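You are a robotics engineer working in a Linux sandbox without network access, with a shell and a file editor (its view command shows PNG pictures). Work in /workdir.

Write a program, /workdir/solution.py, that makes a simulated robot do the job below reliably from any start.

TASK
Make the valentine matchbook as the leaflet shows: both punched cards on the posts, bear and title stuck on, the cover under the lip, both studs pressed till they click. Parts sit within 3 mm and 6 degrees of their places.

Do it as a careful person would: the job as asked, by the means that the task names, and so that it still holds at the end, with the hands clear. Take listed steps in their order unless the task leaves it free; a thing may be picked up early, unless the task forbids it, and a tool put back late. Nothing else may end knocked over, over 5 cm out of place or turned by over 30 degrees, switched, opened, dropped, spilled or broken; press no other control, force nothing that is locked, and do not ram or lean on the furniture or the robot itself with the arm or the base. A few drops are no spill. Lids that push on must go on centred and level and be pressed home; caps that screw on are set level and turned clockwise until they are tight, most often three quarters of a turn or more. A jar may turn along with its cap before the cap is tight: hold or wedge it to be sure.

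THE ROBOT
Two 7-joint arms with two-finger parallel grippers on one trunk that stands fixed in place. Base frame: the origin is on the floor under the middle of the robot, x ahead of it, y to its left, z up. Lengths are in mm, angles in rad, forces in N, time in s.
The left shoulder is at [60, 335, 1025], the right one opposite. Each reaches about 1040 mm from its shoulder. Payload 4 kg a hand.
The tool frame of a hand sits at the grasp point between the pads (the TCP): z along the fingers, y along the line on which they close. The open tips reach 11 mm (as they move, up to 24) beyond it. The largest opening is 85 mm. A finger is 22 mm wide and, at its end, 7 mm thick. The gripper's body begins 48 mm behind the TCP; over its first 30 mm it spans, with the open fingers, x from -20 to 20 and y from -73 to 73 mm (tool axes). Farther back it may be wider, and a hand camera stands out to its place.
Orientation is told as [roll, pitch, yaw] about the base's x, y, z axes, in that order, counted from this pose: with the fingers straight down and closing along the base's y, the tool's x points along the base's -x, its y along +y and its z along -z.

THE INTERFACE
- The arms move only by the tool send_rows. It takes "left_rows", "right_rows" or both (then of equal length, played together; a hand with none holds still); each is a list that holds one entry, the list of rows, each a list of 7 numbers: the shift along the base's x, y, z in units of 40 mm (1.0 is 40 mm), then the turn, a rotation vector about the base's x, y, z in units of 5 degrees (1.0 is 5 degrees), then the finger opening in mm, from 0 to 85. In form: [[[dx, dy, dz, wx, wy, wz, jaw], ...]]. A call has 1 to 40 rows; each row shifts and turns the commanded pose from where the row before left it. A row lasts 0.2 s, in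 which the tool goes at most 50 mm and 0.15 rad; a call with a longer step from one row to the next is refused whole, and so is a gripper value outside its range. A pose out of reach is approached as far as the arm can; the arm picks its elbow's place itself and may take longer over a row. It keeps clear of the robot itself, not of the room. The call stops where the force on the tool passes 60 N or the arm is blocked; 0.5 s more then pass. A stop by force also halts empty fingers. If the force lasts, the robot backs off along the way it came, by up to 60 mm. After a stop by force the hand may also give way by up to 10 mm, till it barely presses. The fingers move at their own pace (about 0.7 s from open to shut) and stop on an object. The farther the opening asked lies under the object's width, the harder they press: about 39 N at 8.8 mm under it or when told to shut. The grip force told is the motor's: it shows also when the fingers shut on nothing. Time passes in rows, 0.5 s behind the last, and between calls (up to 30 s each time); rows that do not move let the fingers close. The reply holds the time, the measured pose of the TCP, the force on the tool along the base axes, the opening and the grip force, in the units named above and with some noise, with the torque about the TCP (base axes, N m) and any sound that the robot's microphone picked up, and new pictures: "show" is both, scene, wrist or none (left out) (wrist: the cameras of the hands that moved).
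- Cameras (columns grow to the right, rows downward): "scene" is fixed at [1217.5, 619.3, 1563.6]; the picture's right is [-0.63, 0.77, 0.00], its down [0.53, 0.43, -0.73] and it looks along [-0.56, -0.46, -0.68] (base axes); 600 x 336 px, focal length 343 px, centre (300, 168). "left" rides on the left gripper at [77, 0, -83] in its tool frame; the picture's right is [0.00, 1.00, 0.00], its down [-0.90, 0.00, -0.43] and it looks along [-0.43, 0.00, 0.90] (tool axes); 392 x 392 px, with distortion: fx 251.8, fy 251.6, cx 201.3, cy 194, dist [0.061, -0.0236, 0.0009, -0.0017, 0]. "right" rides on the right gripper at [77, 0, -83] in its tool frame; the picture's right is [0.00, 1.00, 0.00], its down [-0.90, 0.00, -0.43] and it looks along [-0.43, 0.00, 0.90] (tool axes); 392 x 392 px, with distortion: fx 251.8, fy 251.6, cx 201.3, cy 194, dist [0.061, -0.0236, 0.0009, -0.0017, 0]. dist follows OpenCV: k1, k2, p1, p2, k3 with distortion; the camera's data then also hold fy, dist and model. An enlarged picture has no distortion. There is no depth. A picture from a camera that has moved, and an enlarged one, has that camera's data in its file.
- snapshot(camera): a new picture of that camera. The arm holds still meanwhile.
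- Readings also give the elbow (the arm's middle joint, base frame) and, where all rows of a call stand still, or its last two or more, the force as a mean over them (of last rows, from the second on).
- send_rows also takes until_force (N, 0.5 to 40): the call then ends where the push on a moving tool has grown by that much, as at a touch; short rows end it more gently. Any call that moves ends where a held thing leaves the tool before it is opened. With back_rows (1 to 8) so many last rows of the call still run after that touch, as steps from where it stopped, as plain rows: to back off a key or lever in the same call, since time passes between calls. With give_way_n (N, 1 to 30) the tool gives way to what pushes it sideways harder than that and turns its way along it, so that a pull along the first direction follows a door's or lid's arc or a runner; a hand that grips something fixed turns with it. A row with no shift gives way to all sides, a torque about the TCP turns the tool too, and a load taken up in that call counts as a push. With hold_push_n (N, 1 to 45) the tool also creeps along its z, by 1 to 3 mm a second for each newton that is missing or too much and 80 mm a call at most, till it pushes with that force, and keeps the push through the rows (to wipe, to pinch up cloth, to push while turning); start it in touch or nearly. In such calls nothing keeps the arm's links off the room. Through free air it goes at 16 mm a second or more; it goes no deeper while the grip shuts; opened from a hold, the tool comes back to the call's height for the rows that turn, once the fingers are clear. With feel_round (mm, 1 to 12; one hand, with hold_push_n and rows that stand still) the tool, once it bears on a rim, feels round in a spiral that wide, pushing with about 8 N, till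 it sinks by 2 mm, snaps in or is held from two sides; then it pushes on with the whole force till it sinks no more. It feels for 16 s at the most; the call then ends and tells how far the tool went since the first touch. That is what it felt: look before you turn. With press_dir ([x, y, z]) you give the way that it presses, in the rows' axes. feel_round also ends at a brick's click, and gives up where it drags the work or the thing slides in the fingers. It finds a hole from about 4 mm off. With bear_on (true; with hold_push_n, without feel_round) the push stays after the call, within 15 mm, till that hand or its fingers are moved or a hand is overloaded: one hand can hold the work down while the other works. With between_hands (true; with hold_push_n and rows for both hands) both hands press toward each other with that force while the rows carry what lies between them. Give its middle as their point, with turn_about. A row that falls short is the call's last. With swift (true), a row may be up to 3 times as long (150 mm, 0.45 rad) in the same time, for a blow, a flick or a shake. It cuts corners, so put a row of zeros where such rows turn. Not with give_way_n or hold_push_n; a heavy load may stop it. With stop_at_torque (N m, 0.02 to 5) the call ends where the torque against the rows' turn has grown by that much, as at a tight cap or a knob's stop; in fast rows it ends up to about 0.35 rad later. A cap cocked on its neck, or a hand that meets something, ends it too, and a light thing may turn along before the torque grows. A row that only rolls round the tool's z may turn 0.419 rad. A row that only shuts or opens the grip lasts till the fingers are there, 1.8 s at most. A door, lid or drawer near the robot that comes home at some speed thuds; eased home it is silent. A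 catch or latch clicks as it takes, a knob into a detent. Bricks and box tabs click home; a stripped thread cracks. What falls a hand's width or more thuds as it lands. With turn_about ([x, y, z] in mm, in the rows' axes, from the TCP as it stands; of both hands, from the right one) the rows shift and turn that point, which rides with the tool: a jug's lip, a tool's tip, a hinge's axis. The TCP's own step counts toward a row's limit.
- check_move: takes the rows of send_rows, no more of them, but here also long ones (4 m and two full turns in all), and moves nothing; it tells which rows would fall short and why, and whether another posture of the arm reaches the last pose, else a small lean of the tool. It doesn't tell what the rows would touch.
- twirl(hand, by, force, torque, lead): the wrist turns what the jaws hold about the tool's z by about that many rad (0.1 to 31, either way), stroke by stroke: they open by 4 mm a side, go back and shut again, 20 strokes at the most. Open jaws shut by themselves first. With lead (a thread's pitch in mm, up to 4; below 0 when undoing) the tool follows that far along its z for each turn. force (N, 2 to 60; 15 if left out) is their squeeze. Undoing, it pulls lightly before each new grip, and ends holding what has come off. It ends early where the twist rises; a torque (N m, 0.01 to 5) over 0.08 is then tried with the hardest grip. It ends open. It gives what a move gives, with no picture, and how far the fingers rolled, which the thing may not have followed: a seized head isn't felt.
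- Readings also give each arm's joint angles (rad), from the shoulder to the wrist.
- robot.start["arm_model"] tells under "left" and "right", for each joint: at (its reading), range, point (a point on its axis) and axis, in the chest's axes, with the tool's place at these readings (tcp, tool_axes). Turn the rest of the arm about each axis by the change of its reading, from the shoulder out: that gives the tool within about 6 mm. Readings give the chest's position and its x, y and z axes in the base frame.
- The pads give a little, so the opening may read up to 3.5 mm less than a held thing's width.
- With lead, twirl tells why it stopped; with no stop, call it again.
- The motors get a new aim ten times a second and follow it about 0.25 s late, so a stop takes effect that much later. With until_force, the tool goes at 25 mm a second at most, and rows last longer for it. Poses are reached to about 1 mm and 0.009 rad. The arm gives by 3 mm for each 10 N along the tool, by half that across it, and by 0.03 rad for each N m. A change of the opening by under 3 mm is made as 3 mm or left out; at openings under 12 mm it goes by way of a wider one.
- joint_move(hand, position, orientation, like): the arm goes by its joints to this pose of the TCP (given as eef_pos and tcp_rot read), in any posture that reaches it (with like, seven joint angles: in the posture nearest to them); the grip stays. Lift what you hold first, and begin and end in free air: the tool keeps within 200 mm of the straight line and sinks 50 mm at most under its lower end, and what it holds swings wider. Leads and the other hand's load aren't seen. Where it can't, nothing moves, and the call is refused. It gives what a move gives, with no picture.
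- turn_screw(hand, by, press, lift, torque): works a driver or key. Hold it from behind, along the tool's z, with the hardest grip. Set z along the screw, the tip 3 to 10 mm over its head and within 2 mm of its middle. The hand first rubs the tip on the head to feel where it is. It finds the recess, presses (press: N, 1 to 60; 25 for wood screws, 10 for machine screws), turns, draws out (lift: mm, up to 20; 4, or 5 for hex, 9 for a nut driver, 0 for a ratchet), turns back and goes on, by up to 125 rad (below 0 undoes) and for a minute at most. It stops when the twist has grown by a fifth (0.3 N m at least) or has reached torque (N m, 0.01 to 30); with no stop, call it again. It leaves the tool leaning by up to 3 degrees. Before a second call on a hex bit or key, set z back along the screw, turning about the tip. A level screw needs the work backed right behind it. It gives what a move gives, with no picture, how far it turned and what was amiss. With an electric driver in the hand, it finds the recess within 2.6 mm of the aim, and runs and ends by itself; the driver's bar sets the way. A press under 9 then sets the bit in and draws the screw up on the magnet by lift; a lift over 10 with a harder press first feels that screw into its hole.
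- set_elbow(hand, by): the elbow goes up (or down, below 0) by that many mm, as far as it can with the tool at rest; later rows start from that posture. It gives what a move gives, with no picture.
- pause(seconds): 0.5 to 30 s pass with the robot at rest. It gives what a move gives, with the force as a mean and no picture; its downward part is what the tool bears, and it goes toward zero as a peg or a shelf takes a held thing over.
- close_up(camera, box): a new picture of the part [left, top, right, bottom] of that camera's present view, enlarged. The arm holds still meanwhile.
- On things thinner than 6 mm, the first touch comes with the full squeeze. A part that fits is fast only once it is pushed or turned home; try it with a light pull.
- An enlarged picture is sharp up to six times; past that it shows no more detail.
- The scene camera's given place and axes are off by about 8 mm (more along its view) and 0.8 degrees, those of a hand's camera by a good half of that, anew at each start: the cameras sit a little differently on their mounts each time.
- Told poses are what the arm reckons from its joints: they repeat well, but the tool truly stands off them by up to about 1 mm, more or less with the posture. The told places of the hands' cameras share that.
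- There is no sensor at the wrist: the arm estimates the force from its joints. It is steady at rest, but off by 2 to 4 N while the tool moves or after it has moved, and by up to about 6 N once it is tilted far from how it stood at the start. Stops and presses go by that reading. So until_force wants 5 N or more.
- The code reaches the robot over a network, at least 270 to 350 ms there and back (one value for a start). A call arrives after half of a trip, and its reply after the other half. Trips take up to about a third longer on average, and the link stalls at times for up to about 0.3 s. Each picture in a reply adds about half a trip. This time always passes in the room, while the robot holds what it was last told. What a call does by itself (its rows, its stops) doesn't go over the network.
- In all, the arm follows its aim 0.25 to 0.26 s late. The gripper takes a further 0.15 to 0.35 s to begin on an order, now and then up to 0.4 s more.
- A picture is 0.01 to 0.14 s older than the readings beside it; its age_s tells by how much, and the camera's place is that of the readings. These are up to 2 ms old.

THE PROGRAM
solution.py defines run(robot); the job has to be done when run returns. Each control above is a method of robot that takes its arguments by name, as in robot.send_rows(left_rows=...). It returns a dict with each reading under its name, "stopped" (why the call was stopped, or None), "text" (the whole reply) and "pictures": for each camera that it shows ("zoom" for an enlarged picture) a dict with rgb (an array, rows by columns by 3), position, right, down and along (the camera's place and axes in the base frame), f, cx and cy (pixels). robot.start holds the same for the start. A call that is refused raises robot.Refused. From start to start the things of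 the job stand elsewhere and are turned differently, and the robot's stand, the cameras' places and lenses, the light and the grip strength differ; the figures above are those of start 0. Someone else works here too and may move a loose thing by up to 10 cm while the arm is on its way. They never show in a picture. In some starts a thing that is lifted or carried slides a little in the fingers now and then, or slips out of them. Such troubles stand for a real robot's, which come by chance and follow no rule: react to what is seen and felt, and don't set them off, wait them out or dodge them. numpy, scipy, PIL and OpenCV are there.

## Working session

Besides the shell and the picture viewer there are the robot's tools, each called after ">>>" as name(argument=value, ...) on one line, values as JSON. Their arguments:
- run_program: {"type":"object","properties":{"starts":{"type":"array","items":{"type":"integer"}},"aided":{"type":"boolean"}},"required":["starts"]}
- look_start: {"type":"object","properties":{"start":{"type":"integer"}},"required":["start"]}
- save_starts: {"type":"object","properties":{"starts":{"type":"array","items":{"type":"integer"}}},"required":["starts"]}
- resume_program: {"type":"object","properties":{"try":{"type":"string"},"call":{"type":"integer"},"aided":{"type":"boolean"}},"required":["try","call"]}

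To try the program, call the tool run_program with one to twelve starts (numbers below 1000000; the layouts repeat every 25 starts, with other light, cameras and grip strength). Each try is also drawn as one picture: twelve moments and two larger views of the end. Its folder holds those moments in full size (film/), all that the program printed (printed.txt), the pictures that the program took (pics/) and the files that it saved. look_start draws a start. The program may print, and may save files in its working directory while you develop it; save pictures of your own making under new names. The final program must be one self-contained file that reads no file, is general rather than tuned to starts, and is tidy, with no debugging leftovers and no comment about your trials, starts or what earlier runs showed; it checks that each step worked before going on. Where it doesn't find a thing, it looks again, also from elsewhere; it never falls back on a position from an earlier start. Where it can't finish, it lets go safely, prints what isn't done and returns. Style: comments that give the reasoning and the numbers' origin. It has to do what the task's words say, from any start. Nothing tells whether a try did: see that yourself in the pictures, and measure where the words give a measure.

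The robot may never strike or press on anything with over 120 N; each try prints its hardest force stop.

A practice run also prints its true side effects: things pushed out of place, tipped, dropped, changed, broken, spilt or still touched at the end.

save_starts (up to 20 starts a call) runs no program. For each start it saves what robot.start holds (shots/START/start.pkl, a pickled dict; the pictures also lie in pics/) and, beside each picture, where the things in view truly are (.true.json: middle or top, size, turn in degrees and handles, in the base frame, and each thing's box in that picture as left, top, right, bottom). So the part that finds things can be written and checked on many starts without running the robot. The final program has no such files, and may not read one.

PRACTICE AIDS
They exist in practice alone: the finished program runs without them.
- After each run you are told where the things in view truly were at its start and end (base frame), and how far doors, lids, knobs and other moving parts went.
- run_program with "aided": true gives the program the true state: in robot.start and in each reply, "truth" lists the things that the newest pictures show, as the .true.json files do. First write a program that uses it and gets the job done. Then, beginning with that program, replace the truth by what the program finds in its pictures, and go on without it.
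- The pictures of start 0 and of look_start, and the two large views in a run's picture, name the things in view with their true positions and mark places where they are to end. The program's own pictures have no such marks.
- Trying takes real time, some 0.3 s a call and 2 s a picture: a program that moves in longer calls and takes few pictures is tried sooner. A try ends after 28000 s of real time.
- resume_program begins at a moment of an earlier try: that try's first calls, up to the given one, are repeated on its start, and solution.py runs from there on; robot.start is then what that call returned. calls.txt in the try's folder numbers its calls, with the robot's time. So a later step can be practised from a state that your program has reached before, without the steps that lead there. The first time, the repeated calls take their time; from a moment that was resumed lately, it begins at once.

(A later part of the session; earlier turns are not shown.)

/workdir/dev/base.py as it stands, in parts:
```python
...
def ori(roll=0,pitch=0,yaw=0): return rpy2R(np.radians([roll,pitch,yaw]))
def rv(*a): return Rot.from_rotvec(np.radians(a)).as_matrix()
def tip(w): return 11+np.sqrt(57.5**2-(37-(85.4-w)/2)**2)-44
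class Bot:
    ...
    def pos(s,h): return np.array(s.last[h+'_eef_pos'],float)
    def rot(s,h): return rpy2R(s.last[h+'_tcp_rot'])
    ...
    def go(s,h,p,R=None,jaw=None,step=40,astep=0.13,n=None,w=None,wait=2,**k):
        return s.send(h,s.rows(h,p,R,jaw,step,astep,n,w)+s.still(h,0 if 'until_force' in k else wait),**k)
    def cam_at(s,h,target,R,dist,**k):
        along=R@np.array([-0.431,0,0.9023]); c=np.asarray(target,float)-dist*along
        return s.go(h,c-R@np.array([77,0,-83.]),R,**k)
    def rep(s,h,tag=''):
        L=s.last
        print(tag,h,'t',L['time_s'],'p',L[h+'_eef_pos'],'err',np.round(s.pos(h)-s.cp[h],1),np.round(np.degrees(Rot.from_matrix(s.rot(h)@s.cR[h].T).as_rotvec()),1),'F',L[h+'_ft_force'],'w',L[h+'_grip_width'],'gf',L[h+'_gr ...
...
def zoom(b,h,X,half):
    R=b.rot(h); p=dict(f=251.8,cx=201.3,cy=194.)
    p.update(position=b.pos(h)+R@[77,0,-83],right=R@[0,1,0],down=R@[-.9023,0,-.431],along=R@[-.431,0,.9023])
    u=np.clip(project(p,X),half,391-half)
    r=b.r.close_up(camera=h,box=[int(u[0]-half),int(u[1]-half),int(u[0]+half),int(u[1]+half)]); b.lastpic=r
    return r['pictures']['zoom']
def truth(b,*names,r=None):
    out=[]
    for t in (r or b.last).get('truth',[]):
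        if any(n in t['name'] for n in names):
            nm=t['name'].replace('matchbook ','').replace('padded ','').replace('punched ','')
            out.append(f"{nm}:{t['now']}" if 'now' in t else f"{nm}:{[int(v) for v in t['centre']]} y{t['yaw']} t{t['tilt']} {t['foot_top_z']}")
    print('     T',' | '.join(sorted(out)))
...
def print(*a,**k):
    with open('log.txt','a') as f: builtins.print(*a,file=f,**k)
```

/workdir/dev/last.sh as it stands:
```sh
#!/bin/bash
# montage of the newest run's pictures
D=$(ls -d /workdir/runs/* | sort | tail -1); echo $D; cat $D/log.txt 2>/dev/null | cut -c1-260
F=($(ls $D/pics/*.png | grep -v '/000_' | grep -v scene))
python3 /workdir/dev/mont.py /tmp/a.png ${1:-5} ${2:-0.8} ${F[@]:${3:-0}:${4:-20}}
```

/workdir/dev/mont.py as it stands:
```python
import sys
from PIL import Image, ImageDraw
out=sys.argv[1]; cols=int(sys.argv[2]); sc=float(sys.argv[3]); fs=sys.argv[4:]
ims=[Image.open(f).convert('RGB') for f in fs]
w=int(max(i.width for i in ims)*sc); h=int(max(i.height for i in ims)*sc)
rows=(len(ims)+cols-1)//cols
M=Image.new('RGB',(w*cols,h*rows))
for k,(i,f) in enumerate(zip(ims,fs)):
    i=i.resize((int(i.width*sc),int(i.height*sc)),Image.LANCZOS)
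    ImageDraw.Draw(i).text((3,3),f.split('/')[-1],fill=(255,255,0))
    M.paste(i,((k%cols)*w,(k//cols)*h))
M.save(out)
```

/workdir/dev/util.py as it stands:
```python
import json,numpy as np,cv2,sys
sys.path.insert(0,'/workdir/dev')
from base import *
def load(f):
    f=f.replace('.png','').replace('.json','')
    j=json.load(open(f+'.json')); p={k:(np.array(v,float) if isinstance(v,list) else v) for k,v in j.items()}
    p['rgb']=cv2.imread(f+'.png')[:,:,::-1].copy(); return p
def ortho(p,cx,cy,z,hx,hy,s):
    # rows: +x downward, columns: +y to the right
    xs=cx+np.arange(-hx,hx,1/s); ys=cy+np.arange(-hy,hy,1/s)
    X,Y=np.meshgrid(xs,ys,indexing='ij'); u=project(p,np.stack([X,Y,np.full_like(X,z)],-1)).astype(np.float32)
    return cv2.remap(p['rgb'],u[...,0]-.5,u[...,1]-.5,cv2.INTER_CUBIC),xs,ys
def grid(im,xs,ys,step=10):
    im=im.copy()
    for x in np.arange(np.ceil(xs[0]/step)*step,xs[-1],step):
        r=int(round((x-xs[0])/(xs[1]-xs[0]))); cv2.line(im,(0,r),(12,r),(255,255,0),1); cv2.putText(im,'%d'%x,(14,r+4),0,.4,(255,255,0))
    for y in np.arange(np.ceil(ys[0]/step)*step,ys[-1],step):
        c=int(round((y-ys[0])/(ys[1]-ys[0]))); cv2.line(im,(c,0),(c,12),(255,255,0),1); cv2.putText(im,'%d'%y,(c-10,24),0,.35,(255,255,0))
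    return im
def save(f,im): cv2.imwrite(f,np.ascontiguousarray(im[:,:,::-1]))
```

```bash
cd /workdir; dev/last.sh
```

```text
/workdir/runs/007_start0
 left t 5.0 p [639.5, 24.0, 797.0] err [-0.5  1.  -0.5] [ 0.3 -0.  -0.1] F [-0.1, -1.1, 0.3] w 0.0 gf 23.6 []
 left t 7.4 p [639.9, 23.7, 791.7] err [-0.1  0.7  2.2] [ 0.3 -0.1  0. ] F [-0.1, 0.2, 4.4] w 0.0 gf 23.5 []
press left t 9.4 p [640.1, 23.4, 791.2] err [0.1 0.4 4.7] [ 0.1 -0.1 -0.1] F [-2.1, 0.7, 8.8] w 0.0 gf 23.2 []
 right t 16.4 p [640.0, -152.0, 802.7] err [ 0.  -0.1  0.2] [-0.  -0.2 -0. ] F [0.9, -1.1, 3.4] w 85.3 gf 0.1 []
5 right t 18.0 p [640.1, -150.7, 812.0] err [ 0.1 -0.2  0.4] [-0.  -0.2 -0.1] F [1.2, -0.3, 1.0] w 85.3 gf 0.7 []
     T wrap foot fold:0.5 | wrap front cover:3.3 | wrap lip:-0.0 | wrap spine:3.5 | wrap:[641, -31, 768] y-180.0 t0 [768.0, 769.0]
15 right t 20.1 p [640.2, -144.6, 826.5] err [0.2 0.4 0.5] [-0.  -0.2 -0.1] F [1.2, 0.7, 0.8] w 85.3 gf 0.1 []
     T wrap foot fold:0.5 | wrap front cover:8.4 | wrap lip:-0.0 | wrap spine:9.0 | wrap:[641, -31, 768] y-180.0 t0 [768.0, 769.0]
30 right t 22.3 p [640.3, -134.0, 845.6] err [ 0.3 -0.1  0.6] [-0.  -0.2 -0.1] F [0.0, 1.6, 1.3] w 85.3 gf 0.2 []
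     T wrap foot fold:0.5 | wrap front cover:13.9 | wrap lip:-0.0 | wrap spine:17.2 | wrap:[641, -31, 768] y-180.0 t0 [768.0, 769.0]
45 right t 24.5 p [640.1, -119.5, 861.1] err [ 0.1 -0.1  0.6] [-0.  -0.2 -0.1] F [0.9, -0.4, 1.5] w 85.3 gf 0.1 []
     T wrap foot fold:0.5 | wrap front cover:13.3 | wrap lip:-0.0 | wrap spine:30.7 | wrap:[641, -31, 768] y-180.0 t0 [768.0, 769.0]
60 right t 26.9 p [640.8, -101.9, 872.0] err [ 0.8 -0.   0.5] [-0.  -0.2 -0.1] F [0.6, -2.3, 0.4] w 85.3 gf 0.3 []
     T wrap foot fold:0.5 | wrap front cover:12.1 | wrap lip:-0.0 | wrap spine:46.2 | wrap:[641, -31, 768] y-180.0 t0 [768.0, 769.0]
75 right t 29.1 p [640.5, -82.0, 877.8] err [0.5 0.5 0.4] [-0.  -0.2 -0. ] F [0.2, -1.1, 1.1] w 85.3 gf 0.5 []
     T wrap foot fold:0.5 | wrap front cover:11.1 | wrap lip:-0.0 | wrap spine:62.7 | wrap:[641, -31, 768] y-180.0 t0 [768.0, 769.0]
90 right t 31.1 p [640.5, -62.8, 879.7] err [0.5 0.1 0.7] [-0.  -0.2 -0. ] F [-1.3, 0.3, 2.1] w 85.3 gf 0.1 []
     T wrap foot fold:0.5 | wrap front cover:10.0 | wrap lip:-0.0 | wrap spine:78.5 | wrap:[641, -31, 768] y-180.0 t0 [768.0, 769.0]
back70 right t 33.7 p [640.0, -88.4, 874.7] err [0.  0.1 0.3] [-0.  -0.2 -0. ] F [0.8, 0.5, 4.4] w 85.3 gf 0.4 []
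     T wrap foot fold:0.5 | wrap front cover:6.1 | wrap lip:-0.0 | wrap spine:61.9 | wrap:[641, -31, 768] y-180.0 t0 [768.0, 769.0]
back50 right t 36.2 p [640.0, -112.8, 863.7] err [ 0.   0.2 -0. ] [-0.  -0.2 -0.1] F [-0.8, 0.6, 5.2] w 85.3 gf 0.0 []
     T wrap foot fold:0.5 | wrap front cover:2.6 | wrap lip:-0.0 | wrap spine:45.3 | wrap:[641, -31, 768] y-180.0 t0 [768.0, 769.0]
70 right t 38.4 p [640.1, -97.8, 873.5] err [ 0.1 -0.2  0.6] [-0.  -0.2 -0. ] F [-1.4, -0.3, 2.1] w 70.5 gf 0.0 []
     T wrap foot fold:0.5 | wrap front cover:5.4 | wrap lip:-0.0 | wrap spine:62.2 | wrap:[641, -31, 768] y-180.0 t0 [768.0, 769.0]
90 right t 40.6 p [640.3, -82.4, 873.9] err [ 0.3 -0.1  0.3] [-0.  -0.2 -0. ] F [0.3, -0.1, 1.8] w 50.4 gf 0.0 []
     T wrap foot fold:0.5 | wrap front cover:9.0 | wrap lip:-0.0 | wrap spine:79.2 | wrap:[641, -31, 768] y-180.0 t0 [768.0, 769.0]
110 right t 43.0 p [640.3, -70.2, 860.9] err [0.3 1.  4.8] [ 0.1 -0.3  0. ] F [-0.1, -0.9, 9.9] w 21.6 gf 3.4 []
     T wrap foot fold:0.5 | wrap front cover:1.0 | wrap lip:-0.0 | wrap spine:106.7 | wrap:[641, -31, 768] y-180.0 t0 [768.0, 769.0]
130 right t 45.5 p [640.9, -60.9, 855.0] err [ 0.9 -0.6 22.1] [-0.9 -0.4 -0. ] F [-5.4, -6.2, 35.7] w 20.0 gf 38.4 []
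     T wrap foot fold:0.6 | wrap front cover:-61.1 | wrap lip:-0.0 | wrap spine:172.0 | wrap:[641, -31, 768] y-180.0 t0 [768.0, 769.0]
STOP stopped in row 7 (right hand): the held thing left the tool; the commanded pose is now the measured one
150 right t 48.5 p [640.5, -50.4, 813.3] err [0. 0. 0.] [0. 0. 0.] F [1.8, 0.2, 1.4] w 0.0 gf 31.6 []
     T wrap foot fold:0.6 | wrap front cover:-20.9 | wrap lip:-0.0 | wrap spine:170.1 | wrap:[641, -30, 768] y-180.0 t0 [768.0, 769.0]
160 right t 50.5 p [639.7, -45.9, 803.8] err [-0.3 -0.2  0.2] [ 0.  -0.  -0.1] F [1.6, -0.6, 2.3] w 0.0 gf 31.8 []
     T wrap foot fold:0.6 | wrap front cover:-9.5 | wrap lip:-0.0 | wrap spine:172.0 | wrap:[641, -30, 768] y-180.0 t0 [768.0, 769.0]
168 right t 52.2 p [640.9, -44.5, 801.0] err [ 0.9 -1.1  5.4] [ 0.2 -0.2 -0.2] F [-1.8, -4.7, 9.7] w 0.0 gf 31.2 []
     T wrap foot fold:0.6 | wrap front cover:-7.7 | wrap lip:-0.0 | wrap spine:172.0 | wrap:[642, -30, 768] y-180.0 t0 [768.0, 769.0]
 left t 52.2 p [641.2, 24.0, 791.4] err [1.2 1.  4.9] [-0.1 -0.4  0.1] F [-0.4, 1.5, 1.0] w 0.0 gf 23.3 []
back150 right t 54.4 p [640.7, -50.2, 812.9] err [ 0.7 -0.  -0.2] [-0.  -0.1 -0.2] F [0.4, -0.7, 1.2] w 0.0 gf 31.3 []
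     T wrap foot fold:0.8 | wrap front cover:-18.4 | wrap lip:-0.0 | wrap spine:168.2 | wrap:[642, -30, 768] y-180.0 t0 [768.0, 769.0]
back130 right t 56.8 p [640.4, -63.8, 829.1] err [ 0.4 -0.2  0. ] [-0.  -0.1 -0.2] F [0.6, 0.3, 2.8] w 0.0 gf 31.4 []
     T wrap foot fold:0.8 | wrap front cover:-19.1 | wrap lip:-0.0 | wrap spine:162.9 | wrap:[642, -30, 768] y-180.0 t0 [768.0, 769.0]
back100 right t 59.6 p [640.4, -91.6, 842.5] err [0.4 0.1 0.3] [-0.   0.  -0.2] F [0.1, -1.1, 2.5] w 0.0 gf 31.0 []
     T wrap foot fold:0.8 | wrap front cover:-19.1 | wrap lip:-0.0 | wrap spine:162.8 | wrap:[642, -30, 768] y-180.0 t0 [768.0, 769.0]
back80 right t 62.0 p [639.9, -113.0, 842.6] err [-0.1 -0.5  0.4] [-0.   0.  -0.2] F [-0.2, -0.5, 3.1] w 0.0 gf 31.4 []
     T wrap foot fold:0.8 | wrap front cover:-19.1 | wrap lip:-0.0 | wrap spine:162.8 | wrap:[642, -30, 768] y-180.0 t0 [768.0, 769.0]
     T wrap foot fold:0.8 | wrap front cover:-19.1 | wrap lip:-0.0 | wrap spine:162.8 | wrap:[642, -30, 768] y-180.0 t0 [768.0, 769.0]
```

View /tmp/a.png

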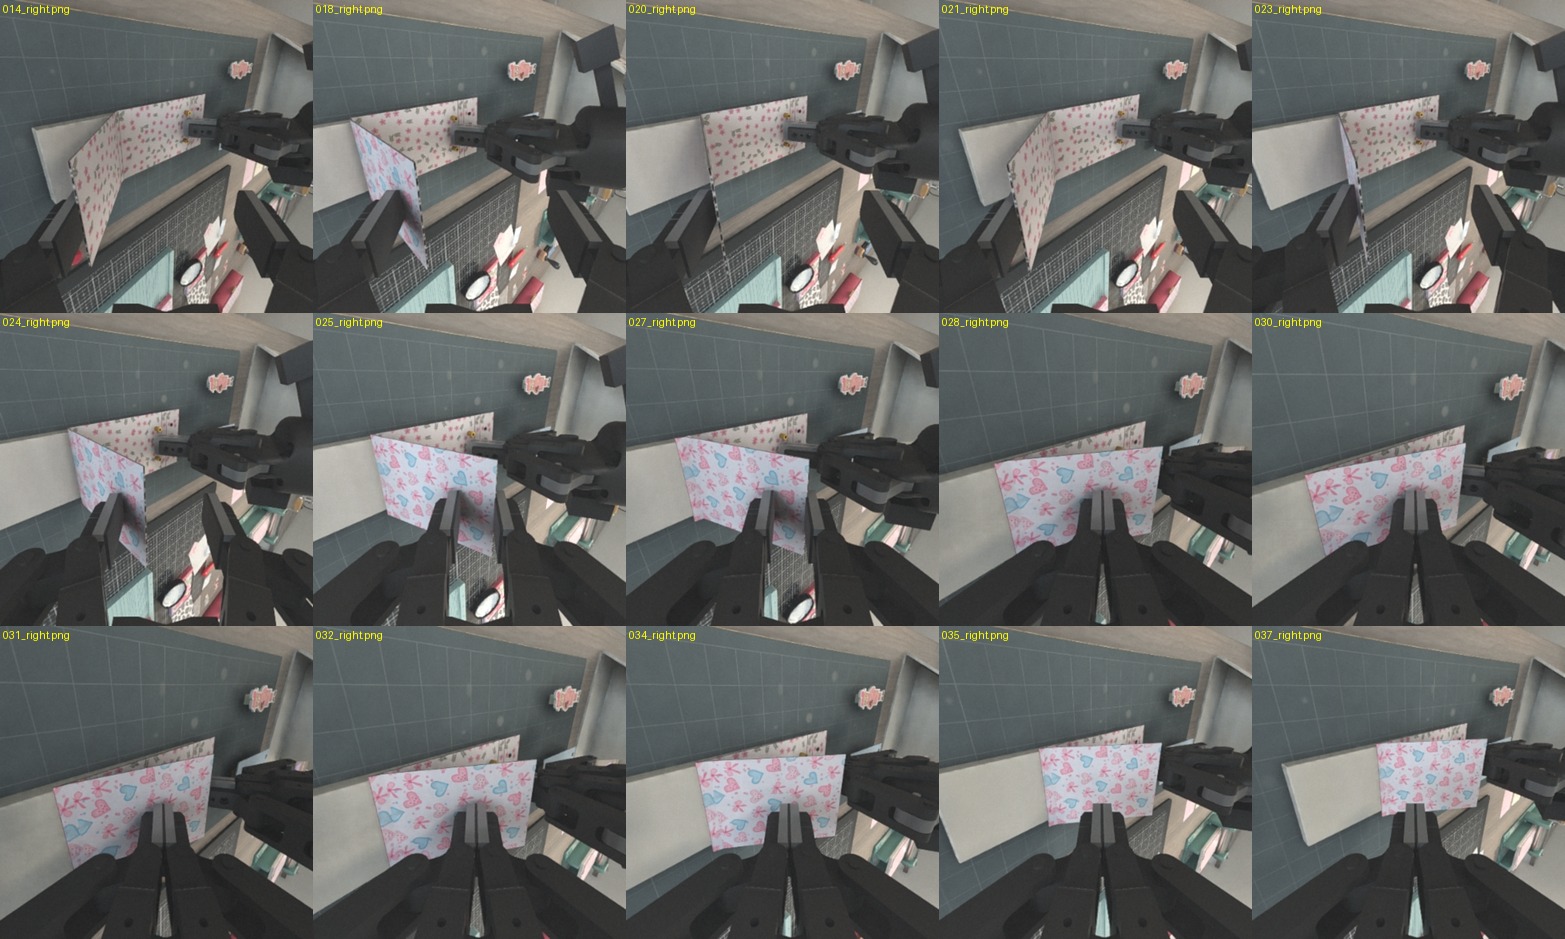

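```bash
cd /workdir; python3 - <<'EOF'
import sys,glob; sys.path.insert(0,'dev')
from util import *
fs=[f'runs/004_start0/pics/{n}_zoom' for n in('003','004','005','006','007','009','010','011')]
F=3000; W,H=2100,800
S=np.zeros((H,W,3),np.uint8)
for f in fs:
    p=load(f); k=F/p['f']
    M=np.array([[k,0,1620-k*p['cx']],[0,k,520-k*p['cy']]])
    w=cv2.warpAffine(p['rgb'],M,(W,H),flags=cv2.INTER_CUBIC); m=cv2.erode(cv2.warpAffine(np.ones((392,392),np.uint8),M,(W,H),flags=0),np.ones((7,7)))
    w=np.clip(w*(215/np.percentile(p['rgb'][...,1],80)),0,255).astype(np.uint8)
    S[m>0]=w[m>0]
S=S[::-1,::-1].copy(); save('dev/leaf34.png',S)
def g(im,x0,y0,s):
    im=cv2.resize(im,None,fx=s,fy=s,interpolation=cv2.INTER_CUBIC)
    return im
save('/tmp/a.png',S)
EOF
```

```text
(no output)
```

View /tmp/a.png

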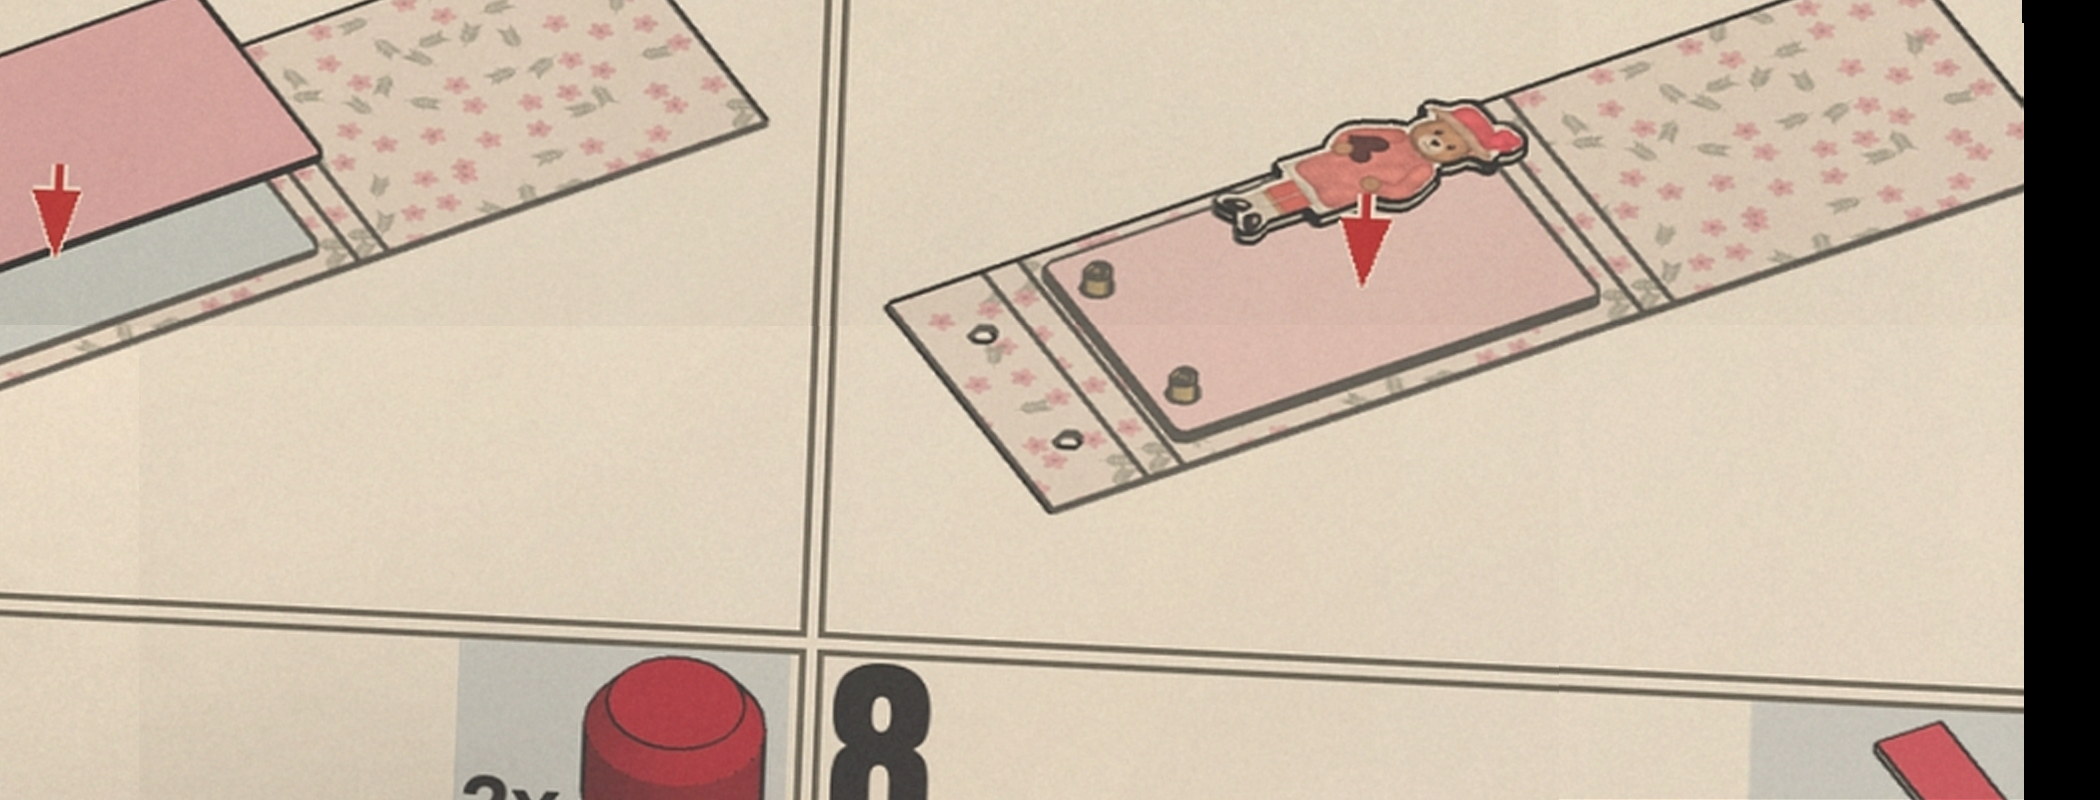

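```bash
cd /workdir; cat >> dev/base.py <<'EOF'
def fine(b,h,p,R,tol=0.25,tries=4,log=False):
    p=np.asarray(p,float)
    for i in range(tries):
        e=p-b.pos(h); w=Rot.from_matrix(R@b.rot(h).T).as_rotvec()
        if log: print('    fine',np.round(e,2),np.round(np.degrees(w),2))
        if np.linalg.norm(e)<tol and np.linalg.norm(w)<0.004: break
        b.go(h,b.cp[h]+e,Rot.from_rotvec(w).as_matrix()@b.cR[h],n=1,wait=1)
EOF
cat > dev/e1.py <<'EOF'
def card(b,h,x,y,yaw,nm,zd):
    R=ori(0,0,-90+yaw)
    b.go(h,[x,y,815],R,jaw=66); P=[x,y,770.6+tip(58)-2]
    b.go(h,P,R,step=10); fine(b,h,P,R,log=True)
    b.go(h,b.cp[h],jaw=55,n=4); b.rep(h)
    b.go(h,[x,y,815],R,step=10)
    R=ori(0,0,-90); b.go(h,[640,-28,815],R,step=25); P=[640,-28,797]; b.go(h,P,R,step=8); fine(b,h,P,R,log=True)
    b.go(h,b.cp[h]-[0,0,zd],step=2,show='wrist'); b.rep(h); truth(b,nm)
    b.go(h,b.cp[h],jaw=64,n=3); b.go(h,b.cp[h]+[0,0,60],show='wrist'); truth(b,nm,'wrap')
def run(robot):
    b=Bot(robot); h='left'
    b.go(h,[600,130,900],w=np.radians([0,0,270]))
    card(b,h,675,155,-2,'blue',7)
    b.go(h,[560,200,900])
    b.go('right',[640,-275,900],ori(0,0,-90))
    card(b,'right',675,-275,2,'pink',6)
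    b.go('right',[560,-275,900])
    R=ori(0,0,-90)
    b.go(h,[580,138.5,830],R,jaw=40); zoom(b,h,[580,138.5,772],60)
    P=[580,135,770.2+tip(26)]; b.go(h,P,R,step=10); fine(b,h,P,R,log=True); zoom(b,h,[580,138.5,772],65)
    b.go(h,b.cp[h],jaw=22,n=4); b.rep(h); zoom(b,h,[580,138.5,772],65); truth(b,'bear',r=b.lastpic)
    b.go(h,b.cp[h]+[0,0,30],step=10); b.go(h,[640,-41.5,825],R,step=25)
    P=[640,-41.5,800]; b.go(h,P,R,step=8); fine(b,h,P,R,log=True); zoom(b,h,[640,-38,776],65); truth(b,'bear',r=b.lastpic)
    b.go(h,b.cp[h]-[0,0,9],step=1,until_force=5); b.rep(h)
    b.go(h,b.cp[h],jaw=34,n=3);  b.go(h,b.cp[h]+[0,0,15],show='wrist'); truth(b,'bear','card')
    b.go(h,b.cp[h],jaw=0,n=4); b.go(h,b.cp[h]-[0,0,20],step=2,until_force=10); b.rep(h); print(b.last['text'])
    b.go(h,b.cp[h]+[0,0,50],step=10,jaw=0,show='wrist'); truth(b,'bear','card')
    b.go(h,[600,130,900],w=np.radians([0,0,-270]))
EOF
cat dev/base.py dev/e1.py > solution.py
```

```text
(no output)
```

>>> run_program(starts=[0], aided=true)

```text
start 0: the program ran to its end; ended at 119 s after 60 calls; force stops 0; side effects: none; picture: runs/008_start0/film.png
truly, at the start (base frame, mm): blue punched card middle [675.0, 155.0, 771.0], turned 178.0 degrees; pink punched card middle [675.0, -275.0, 771.0], turned -178.0 degrees; padded bear sticker middle [580.0, 139.0, 771.0], turned -180.0 degrees; padded title sticker middle [580.0, -295.0, 771.0], turned -180.0 degrees; red press stud middle [496.0, -331.0, 757.0], turned -90.0 degrees; red press stud middle [743.0, -141.0, 758.0], turned -2.0 degrees; matchbook wrap lip middle [640.0, 41.0, 768.0], turned to 0.0 degrees (shut 90.0, open 0.0); matchbook wrap front cover middle [640.0, -133.0, 768.0], turned to -0.0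 degrees (shut 90.0, open 0.0); matchbook wrap foot fold middle [640.0, 26.0, 768.0], turned to 0.0 degrees (shut 90.0, open 0.0); matchbook wrap spine middle [640.0, -85.0, 768.0], turned to -0.0 degrees (shut 90.0, open 0.0); matchbook wrap middle [640.0, -30.0, 768.0], turned -180.0 degrees; grey project board middle [635.0, -60.0, 760.0], turned -90.0 degrees
truly, at the end (base frame, mm): blue punched card middle [639.0, -27.0, 770.0], turned 180.0 degrees; pink punched card middle [674.0, -275.0, 771.0], turned -178.0 degrees; padded bear sticker middle [581.0, 139.0, 771.0], turned -180.0 degrees; padded title sticker middle [580.0, -295.0, 771.0], turned -180.0 degrees; red press stud middle [496.0, -331.0, 757.0], turned -90.0 degrees; red press stud middle [743.0, -141.0, 758.0], turned -2.0 degrees; matchbook wrap lip middle [639.0, 41.0, 769.0], turned to 0.0 degrees (shut 90.0, open 0.0); matchbook wrap foot fold middle [639.0, 26.0, 769.0], turned to 0.1 degrees (shut 90.0, open 0.0); matchbook wrap middle [640.0, -30.0, 768.0], turned -180.0 degrees; matchbook wrap front cover middle [640.0, -133.0, 769.0], turned to -0.0 degrees (shut 90.0, open 0.0); grey project board middle [635.0, -60.0, 760.0], turned -90.0 degrees; matchbook wrap spine middle [640.0, -85.0, 768.0], turned to 0.0 degrees (shut 90.0, open 0.0); floral card scrap middle [836.0, -203.0, 756.0], turned -92.0 degrees; word sticker middle [796.0, -455.0, 751.0], turned -90.0 degrees; envelope cutout middle [913.0, 135.0, 757.0], turned -90.0 degrees; pink library card middle [835.0, 335.0, 750.0], turned -86.0 degrees
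truly, parts that move: matchbook wrap lip turns from 90 (shut) to 0 (open) degrees: 0 at the start, 0 to 0 on the way, 0 at the end; matchbook wrap front cover turns from 90 (shut) to 0 (open) degrees: -0 at the start, -0 to -0 on the way, -0 at the end; matchbook wrap foot fold turns from 90 (shut) to 0 (open) degrees: 0 at the start, 0 to 0.1 on the way, 0.1 at the end; matchbook wrap spine turns from 90 (shut) to 0 (open) degrees: -0 at the start, -0 to 0.1 on the way, 0 at the end
```

```bash
cd /workdir; dev/last.sh | grep -v "^right_\|^chest\|^left_"; tail -1 $(ls -d runs/* | tail -1)/calls.txt
```

```text
/workdir/runs/008_start0
    fine [ 1.3  -0.5   0.97] [ 0.    0.11 -0.1 ]
    fine [ 0.5   0.5  -0.33] [ 0.    0.11 -0.1 ]
    fine [ 0.1  -0.4  -0.03] [ 0.    0.11 -0.1 ]
    fine [ 0.1  -0.3  -0.23] [ 0.    0.11 -0.1 ]
 left t 19.7 p [675.1, 154.7, 787.7] err [-1.9  0.4 -0.8] [ 0.2 -0.   0.1] F [0.1, 0.8, 1.2] w 58.0 gf 17.3 []
    fine [1.7 0.1 1.1] [ 0.   0.  -0.1]
    fine [0.2 0.1 0.1] [ 0.    0.   -0.22]
 left t 29.3 p [639.5, -27.7, 790.5] err [-2.2  0.2 -0.6] [0.  0.  0.2] F [-1.6, 0.1, 0.1] w 58.0 gf 17.9 []
     T blue card:[639, -27, 773] y-180.0 t0 [773.0, 774.0]
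     T blue card:[639, -27, 770] y180.0 t0 [769.0, 770.0] | wrap foot fold:0.0 | wrap front cover:-0.0 | wrap lip:0.0 | wrap spine:0.0 | wrap:[640, -30, 768] y-180.0 t0 [768.0, 769.0]
    fine [0.   0.7  0.17] [-0.17 -0.01  0.12]
    fine [0.   0.7  0.07] [-0.17  0.05  0.12]
    fine [-0.3  -1.   -0.03] [ 0.46  0.02 -0.39]
    fine [ 0.4   0.   -0.73] [-0.23  0.11  0.12]
 right t 50.7 p [675.7, -275.1, 788.0] err [ 0.6 -0.5  0.4] [-0.   0.1 -0.1] F [0.9, -0.5, 3.8] w 55.1 gf 0.0 []
    fine [-0.6  0.7 -0.6] [-0.11 -0.11  0.13]
    fine [ 0.1 -0.1  0.4] [-0.11 -0.11  0.13]
    fine [ 0.2 -0.2  0.4] [ 0.29  0.17 -0.39]
    fine [-0.3  0.  -0.8] [-0.11 -0.11  0.13]
 right t 64.3 p [640.2, -27.9, 790.3] err [ 0.8 -0.3 -0.1] [ 0.2  0.3 -0.1] F [-0.3, 1.2, 4.2] w 55.1 gf 0.0 []
     T pink card:[674, -275, 771] y-178.0 t0 [770.0, 771.0]
     T pink card:[674, -275, 771] y-178.0 t0 [770.0, 771.0] | pink library card:[835, 335, 750] y-86.0 t0 [750.0, 750.0] | wrap foot fold:0.0 | wrap front cover:-0.0 | wrap lip:0.0 | wrap spine:0.0 | wrap:[640, -30, 768] y-180.0 t0 [768.0, 769.0]
    fine [ 2.3  -0.2   1.03] [ 0.   0.  -0.1]
    fine [ 0.2   0.4  -0.27] [ 0.   0.  -0.1]
    fine [-0.8  -0.2  -0.17] [ 0.   0.  -0.1]
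    fine [ 0.1  -0.4   0.13] [0.  0.  0.3]
 left t 83.7 p [580.5, 134.6, 796.4] err [-1.3 -0.   1.4] [-0.2 -0.4  0.1] F [1.6, -0.8, 2.9] w 22.1 gf 0.1 []
     T bear sticker:[581, 139, 771] y-180.0 t0 [770.0, 773.0]
    fine [ 2.1 -0.7  0.6] [ 0.11  0.17 -0.1 ]
    fine [-0.1  0.4 -0.1] [-0.29 -0.11 -0.16]
    fine [-0.3  0.4  0.4] [ 0.23 -0.12  0.3 ]
    fine [ 0.4 -0.4 -0.5] [-0.    0.17 -0.1 ]
     T bear sticker:[581, 139, 771] y-180.0 t0 [770.0, 772.0]
STOP stopped in row 9 (left hand): the force on the tool changed by as much as was asked; the commanded pose now lies on the row's line, as far along as the tool got
 left t 99.0 p [640.4, -42.0, 794.5] err [0. 0. 0.] [0. 0. 0.] F [-0.4, -1.3, 0.8] w 22.1 gf 0.2 []
     T bear sticker:[581, 139, 771] y-180.0 t0 [770.0, 772.0] | blue card:[639, -27, 770] y180.0 t0 [769.0, 770.0] | decorated library card:[918, -128, 765] y-68.0 t0 [765.0, 765.0] | floral card scrap:[836, -203, 756] y-92.0 t0 [756.0, 756.0] | pink card:[674
 left t 108.2 p [640.3, -42.0, 794.0] err [-0.1  0.   4.5] [-0.1 -0.1  0. ] F [-2.1, 0.3, 6.5] w 0.0 gf 28.7 []
time_s: 108.2
left joints allow a turn about the tool's z of: [5.411, -1.222]
     T bear sticker:[581, 139, 771] y-180.0 t0 [770.0, 772.0] | blue card:[639, -27, 770] y180.0 t0 [769.0, 770.0] | decorated library card:[918, -128, 765] y-68.0 t0 [765.0, 765.0] | floral card scrap:[836, -203, 756] y-92.0 t0 [756.0, 756.0] | pink card:[674
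60 119.2 s send_rows
```

View /tmp/a.png

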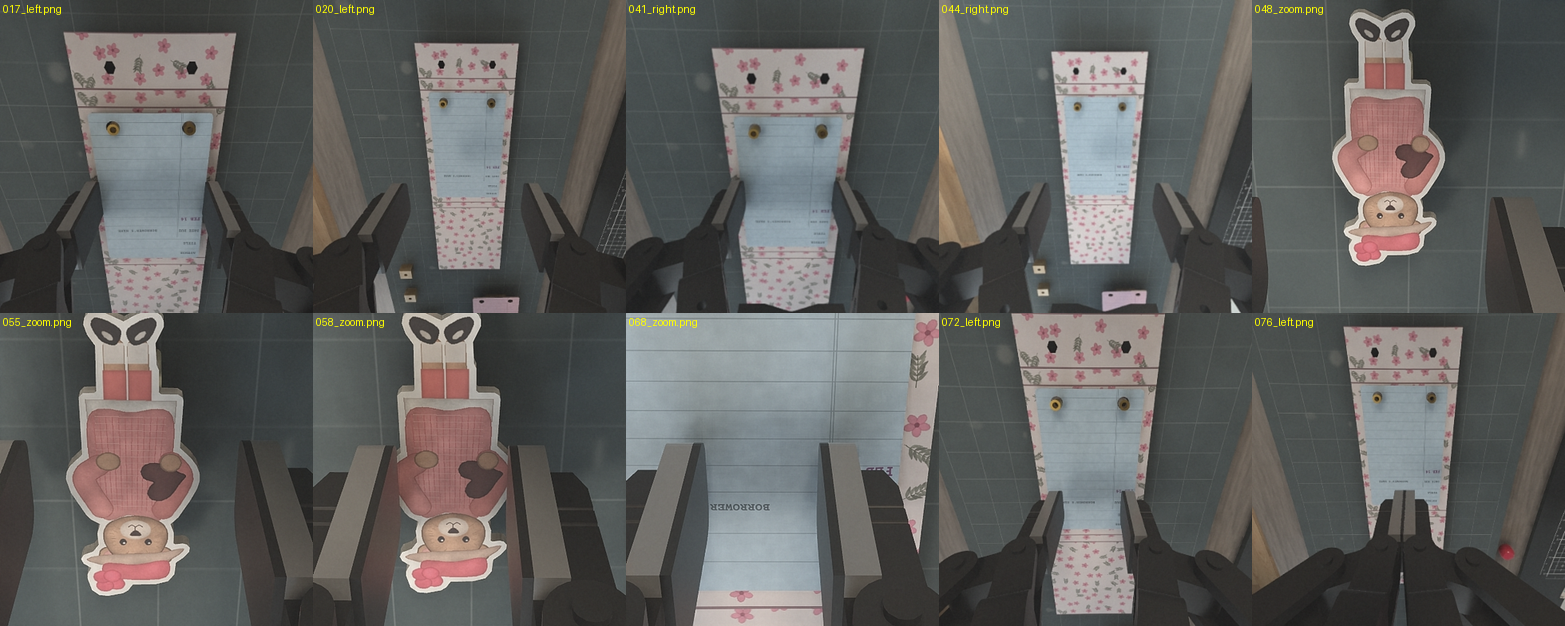

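```bash
cd /workdir; cat > dev/e1.py <<'EOF'
def touch(b,h,x,y,z,w,R):
    b.go(h,[x,y,z+tip(w)+25],R,jaw=w); b.go(h,[x,y,z+tip(w)+4],R,step=10)
    b.go(h,[x,y,z+tip(w)-8],R,step=1,until_force=5); print(h,x,y,w,'tip z',round(b.pos(h)[2]-tip(w),2),'vs',z,'F',b.last[h+'_ft_force'],b.last['stopped'] is not None)
    b.go(h,b.cp[h]+[0,0,25],wait=0)
def run(robot):
    b=Bot(robot); h='right'
    R=ori(0,0,-90)
    b.go(h,[620,-250,900],R)
    touch(b,h,615,-260,758,0,R); touch(b,h,675,-205,758,58,R); touch(b,h,675,-275,771.2,20,R); touch(b,h,640,-30,769,20,R); touch(b,h,570,-30,758,20,R);touch(b,h,580,-400,750,20,R)
    b.go(h,[560,-250,950],R)
    b.go(h,[500,-40,950],ori(0,0,0),jaw=20)
    b.cam_at('left',[500,-40,930],ori(-60,0,0)@Rot.from_rotvec([0,0,np.radians(-90)]).as_matrix(),200,jaw=85)
    b.rep('left'); zoom(b,'left',[500,-40,930],33)
    b.go(h,[500,-40,950],ori(0,0,-90),jaw=20); zoom(b,'left',[500,-40,930],33)
EOF
cat dev/base.py dev/e1.py > solution.py
```

```text
(no output)
```

>>> run_program(starts=[0], aided=true)

```text
start 0: the program ran to its end; ended at 65 s after 31 calls; force stops 0; side effects: none; picture: runs/009_start0/film.png
truly, at the start (base frame, mm): blue punched card middle [675.0, 155.0, 771.0], turned 178.0 degrees; pink punched card middle [675.0, -275.0, 771.0], turned -178.0 degrees; padded bear sticker middle [580.0, 139.0, 771.0], turned -180.0 degrees; padded title sticker middle [580.0, -295.0, 771.0], turned -180.0 degrees; red press stud middle [496.0, -331.0, 757.0], turned -90.0 degrees; red press stud middle [743.0, -141.0, 758.0], turned -2.0 degrees; matchbook wrap lip middle [640.0, 41.0, 768.0], turned to 0.0 degrees (shut 90.0, open 0.0); matchbook wrap front cover middle [640.0, -133.0, 768.0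], turned to -0.0 degrees (shut 90.0, open 0.0); matchbook wrap foot fold middle [640.0, 26.0, 768.0], turned to 0.0 degrees (shut 90.0, open 0.0); matchbook wrap spine middle [640.0, -85.0, 768.0], turned to -0.0 degrees (shut 90.0, open 0.0); matchbook wrap middle [640.0, -30.0, 768.0], turned -180.0 degrees; grey project board middle [635.0, -60.0, 760.0], turned -90.0 degrees
truly, at the end (base frame, mm): blue punched card middle [675.0, 155.0, 771.0], turned 178.0 degrees; pink punched card middle [675.0, -275.0, 771.0], turned -178.0 degrees; padded bear sticker middle [580.0, 139.0, 771.0], turned -180.0 degrees; padded title sticker middle [580.0, -295.0, 771.0], turned 180.0 degrees; red press stud middle [496.0, -331.0, 757.0], turned -90.0 degrees; red press stud middle [743.0, -141.0, 758.0], turned -2.0 degrees; matchbook wrap middle [640.0, -30.0, 768.0], turned 180.0 degrees; matchbook wrap spine middle [640.0, -85.0, 768.0], turned to 0.1 degrees (shut 90.0, open 0.0); grey project board middle [635.0, -60.0, 760.0], turned -90.0 degrees; matchbook wrap foot fold middle [640.0, 26.0, 769.0], turned to 0.1 degrees (shut 90.0, open 0.0); matchbook wrap lip middle [640.0, 41.0, 769.0], turned to -0.0 degrees (shut 90.0, open 0.0); matchbook wrap front cover middle [640.0, -133.0, 769.0], turned to -0.0 degrees (shut 90.0, open 0.0); floral card scrap middle [836.0, -203.0, 756.0], turned -92.0 degrees
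truly, parts that move: matchbook wrap lip turns from 90 (shut) to 0 (open) degrees: 0 at the start, 0 to 0 on the way, -0 at the end; matchbook wrap front cover turns from 90 (shut) to 0 (open) degrees: -0 at the start, -0 to -0 on the way, -0 at the end; matchbook wrap foot fold turns from 90 (shut) to 0 (open) degrees: 0 at the start, 0 to 0.1 on the way, 0.1 at the end; matchbook wrap spine turns from 90 (shut) to 0 (open) degrees: -0 at the start, -0 to 0.1 on the way, 0.1 at the end
```

```bash
cd /workdir; dev/last.sh 2 1.5| grep -v "^STOP"
```

```text
/workdir/runs/009_start0
right 615 -260 0 tip z 757.68 vs 758 F [-0.9, -1.1, 2.8] True
right 675 -205 58 tip z 757.73 vs 758 F [0.2, -0.6, 4.8] True
right 675 -275 20 tip z 770.96 vs 771.2 F [0.3, -0.2, 5.5] True
right 640 -30 20 tip z 768.86 vs 769 F [0.6, 0.2, 5.0] True
right 570 -30 20 tip z 757.46 vs 758 F [-0.4, 1.4, 3.7] True
right 580 -400 20 tip z 749.86 vs 750 F [1.6, 0.4, 4.6] True
 left t 59.7 p [500.3, 40.2, 986.5] err [ 0.3  0.4 -0.2] [ 0.2  0.1 -0. ] F [0.2, 0.6, 0.5] w 85.3 gf 0.1 []
```

View /tmp/a.png

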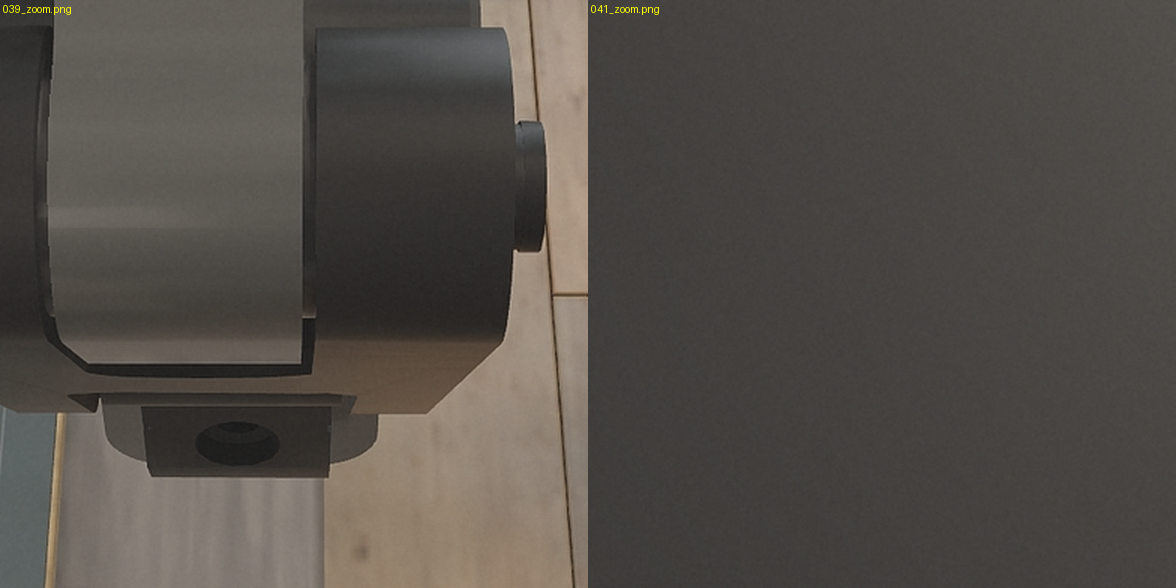

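```bash
cd /workdir; cat > dev/e1.py <<'EOF'
def run(robot):
    b=Bot(robot); h='right'
    R=ori(0,0,-88)
    b.go(h,[620,-250,900],R)
    for d in (1.5,2.0,2.5,3,4):
        b.go(h,[675,-275,800],R,jaw=66); P=[675,-275,770.6+tip(58)-d]
        b.go(h,P,R,step=10); fine(b,h,P,R,tries=2); b.rep(h,'d %.1f'%d)
        b.go(h,b.cp[h],jaw=54,n=4); b.rep(h)
        zoom(b,h,[675+20,-275,770],33); truth(b,'pink p',r=b.lastpic)
        b.go(h,b.cp[h],jaw=66,n=3)
    b.go(h,[560,-250,950],R)
    R=rv(80,0,0)@ori(0,0,-90)
    b.go(h,[450,-60,900],R,jaw=20); b.rep(h)
    b.cam_at('left',[450,-40,897],ori(0,25,0),190,jaw=85)
    b.rep('left'); zoom(b,'left',[450,-40,897],33)
EOF
cat dev/base.py dev/e1.py > solution.py
```

```text
(no output)
```

>>> run_program(starts=[0], aided=true)

```text
start 0: the program ran to its end; ended at 66 s after 40 calls; force stops 0; side effects: none; picture: runs/010_start0/film.png
truly, at the start (base frame, mm): blue punched card middle [675.0, 155.0, 771.0], turned 178.0 degrees; pink punched card middle [675.0, -275.0, 771.0], turned -178.0 degrees; padded bear sticker middle [580.0, 139.0, 771.0], turned -180.0 degrees; padded title sticker middle [580.0, -295.0, 771.0], turned -180.0 degrees; red press stud middle [496.0, -331.0, 757.0], turned -90.0 degrees; red press stud middle [743.0, -141.0, 758.0], turned -2.0 degrees; matchbook wrap lip middle [640.0, 41.0, 768.0], turned to 0.0 degrees (shut 90.0, open 0.0); matchbook wrap front cover middle [640.0, -133.0, 768.0], turned to -0.0 degrees (shut 90.0, open 0.0); matchbook wrap foot fold middle [640.0, 26.0, 768.0], turned to 0.0 degrees (shut 90.0, open 0.0); matchbook wrap spine middle [640.0, -85.0, 768.0], turned to -0.0 degrees (shut 90.0, open 0.0); matchbook wrap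 middle [640.0, -30.0, 768.0], turned -180.0 degrees; grey project board middle [635.0, -60.0, 760.0], turned -90.0 degrees
truly, at the end (base frame, mm): blue punched card middle [675.0, 155.0, 771.0], turned 178.0 degrees; pink punched card middle [675.0, -275.0, 771.0], turned -178.0 degrees; padded bear sticker middle [580.0, 139.0, 771.0], turned 180.0 degrees; padded title sticker middle [580.0, -295.0, 771.0], turned 180.0 degrees; matchbook wrap spine middle [640.0, -85.0, 768.0], turned to 0.0 degrees (shut 90.0, open 0.0); matchbook wrap middle [640.0, -30.0, 768.0], turned 180.0 degrees; grey project board middle [635.0, -60.0, 760.0], turned -90.0 degrees; matchbook wrap front cover middle [640.0, -133.0, 768.0], turned to -0.0 degrees (shut 90.0, open 0.0); matchbook wrap foot fold middle [640.0, 26.0, 768.0], turned to 0.0 degrees (shut 90.0, open 0.0); matchbook wrap lip middle [640.0, 41.0, 768.0], turned to -0.0 degrees (shut 90.0, open 0.0); floral card scrap middle [836.0, -203.0, 756.0], turned -92.0 degrees
truly, parts that move: matchbook wrap lip turns from 90 (shut) to 0 (open) degrees: 0 at the start, 0 to 0 on the way, -0 at the end; matchbook wrap front cover turns from 90 (shut) to 0 (open) degrees: -0 at the start, -0 to -0 on the way, -0 at the end; matchbook wrap foot fold turns from 90 (shut) to 0 (open) degrees: 0 at the start, 0 to 0 on the way, 0 at the end; matchbook wrap spine turns from 90 (shut) to 0 (open) degrees: -0 at the start, -0 to -0 on the way, 0 at the end
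```

```bash
cd /workdir; dev/last.sh 3 1.3| grep -v "^STOP"
```

```text
/workdir/runs/010_start0
d 1.5 right t 9.4 p [675.2, -274.5, 788.5] err [-0.4  0.6 -0.5] [-0.3 -0.2  0.3] F [0.2, -2.1, 3.6] w 66.3 gf 0.1 []
 right t 11.8 p [675.9, -275.3, 790.7] err [ 0.3 -0.2  1.7] [-0.1 -0.1  0. ] F [0.6, -1.1, 6.3] w 54.3 gf 0.6 []
     T pink card:[674, -275, 771] y-178.0 t1 [770.0, 772.0]
d 2.0 right t 20.0 p [675.7, -274.9, 788.7] err [-0.6  0.2  0.6] [-0.1 -0.2 -0.1] F [0.0, 2.0, 3.5] w 66.3 gf 0.0 []
 right t 22.6 p [675.6, -275.2, 788.3] err [-0.7 -0.1  0.2] [-0.  -0.3 -0.1] F [0.6, 1.6, 3.0] w 54.3 gf 0.1 []
     T pink card:[673, -275, 773] y-178.0 t13 [766.0, 781.0]
d 2.5 right t 30.9 p [674.6, -274.5, 787.9] err [-1.   0.2  0.3] [-0.2 -0.   0.2] F [0.9, 1.0, 3.3] w 66.3 gf 0.0 []
 right t 33.3 p [674.7, -274.6, 788.0] err [-0.9  0.1  0.4] [-0.2 -0.   0.2] F [0.8, 0.9, 3.4] w 54.3 gf 0.0 []
     T pink card:[673, -275, 773] y-178.0 t12 [766.0, 780.0]
d 3.0 right t 41.5 p [674.6, -274.4, 786.9] err [-0.7  0.5 -0. ] [ 0.1 -0.3  0.2] F [0.2, 0.6, 2.8] w 66.3 gf 0.2 []
 right t 43.9 p [674.7, -274.3, 787.1] err [-0.6  0.6  0.2] [ 0.1 -0.3  0.2] F [0.2, 0.6, 2.8] w 58.0 gf 18.2 []
     T pink card:[675, -275, 771] y-178.0 t0 [770.0, 771.0]
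d 4.0 right t 52.1 p [674.9, -275.1, 787.2] err [-0.7 -0.3  0.8] [-0.1  0.1 -0.1] F [-0.1, -0.6, 2.7] w 66.3 gf 0.1 []
 right t 54.5 p [674.8, -275.1, 787.1] err [-0.8 -0.3  0.7] [-0.1  0.1 -0.1] F [0.0, -0.6, 2.9] w 58.0 gf 18.4 []
     T pink card:[675, -275, 771] y-178.0 t0 [770.0, 772.0]
 right t 63.0 p [449.2, -60.0, 900.6] err [-0.8  0.   0.6] [-0.   0.1  0.1] F [0.9, 1.3, 3.8] w 20.3 gf 0.0 []
 left t 65.7 p [482.3, -40.1, 979.1] err [-0.6 -0.1 -0.1] [ 0.1 -0.   0.1] F [-0.3, -0.4, -1.1] w 85.3 gf 0.1 []
```

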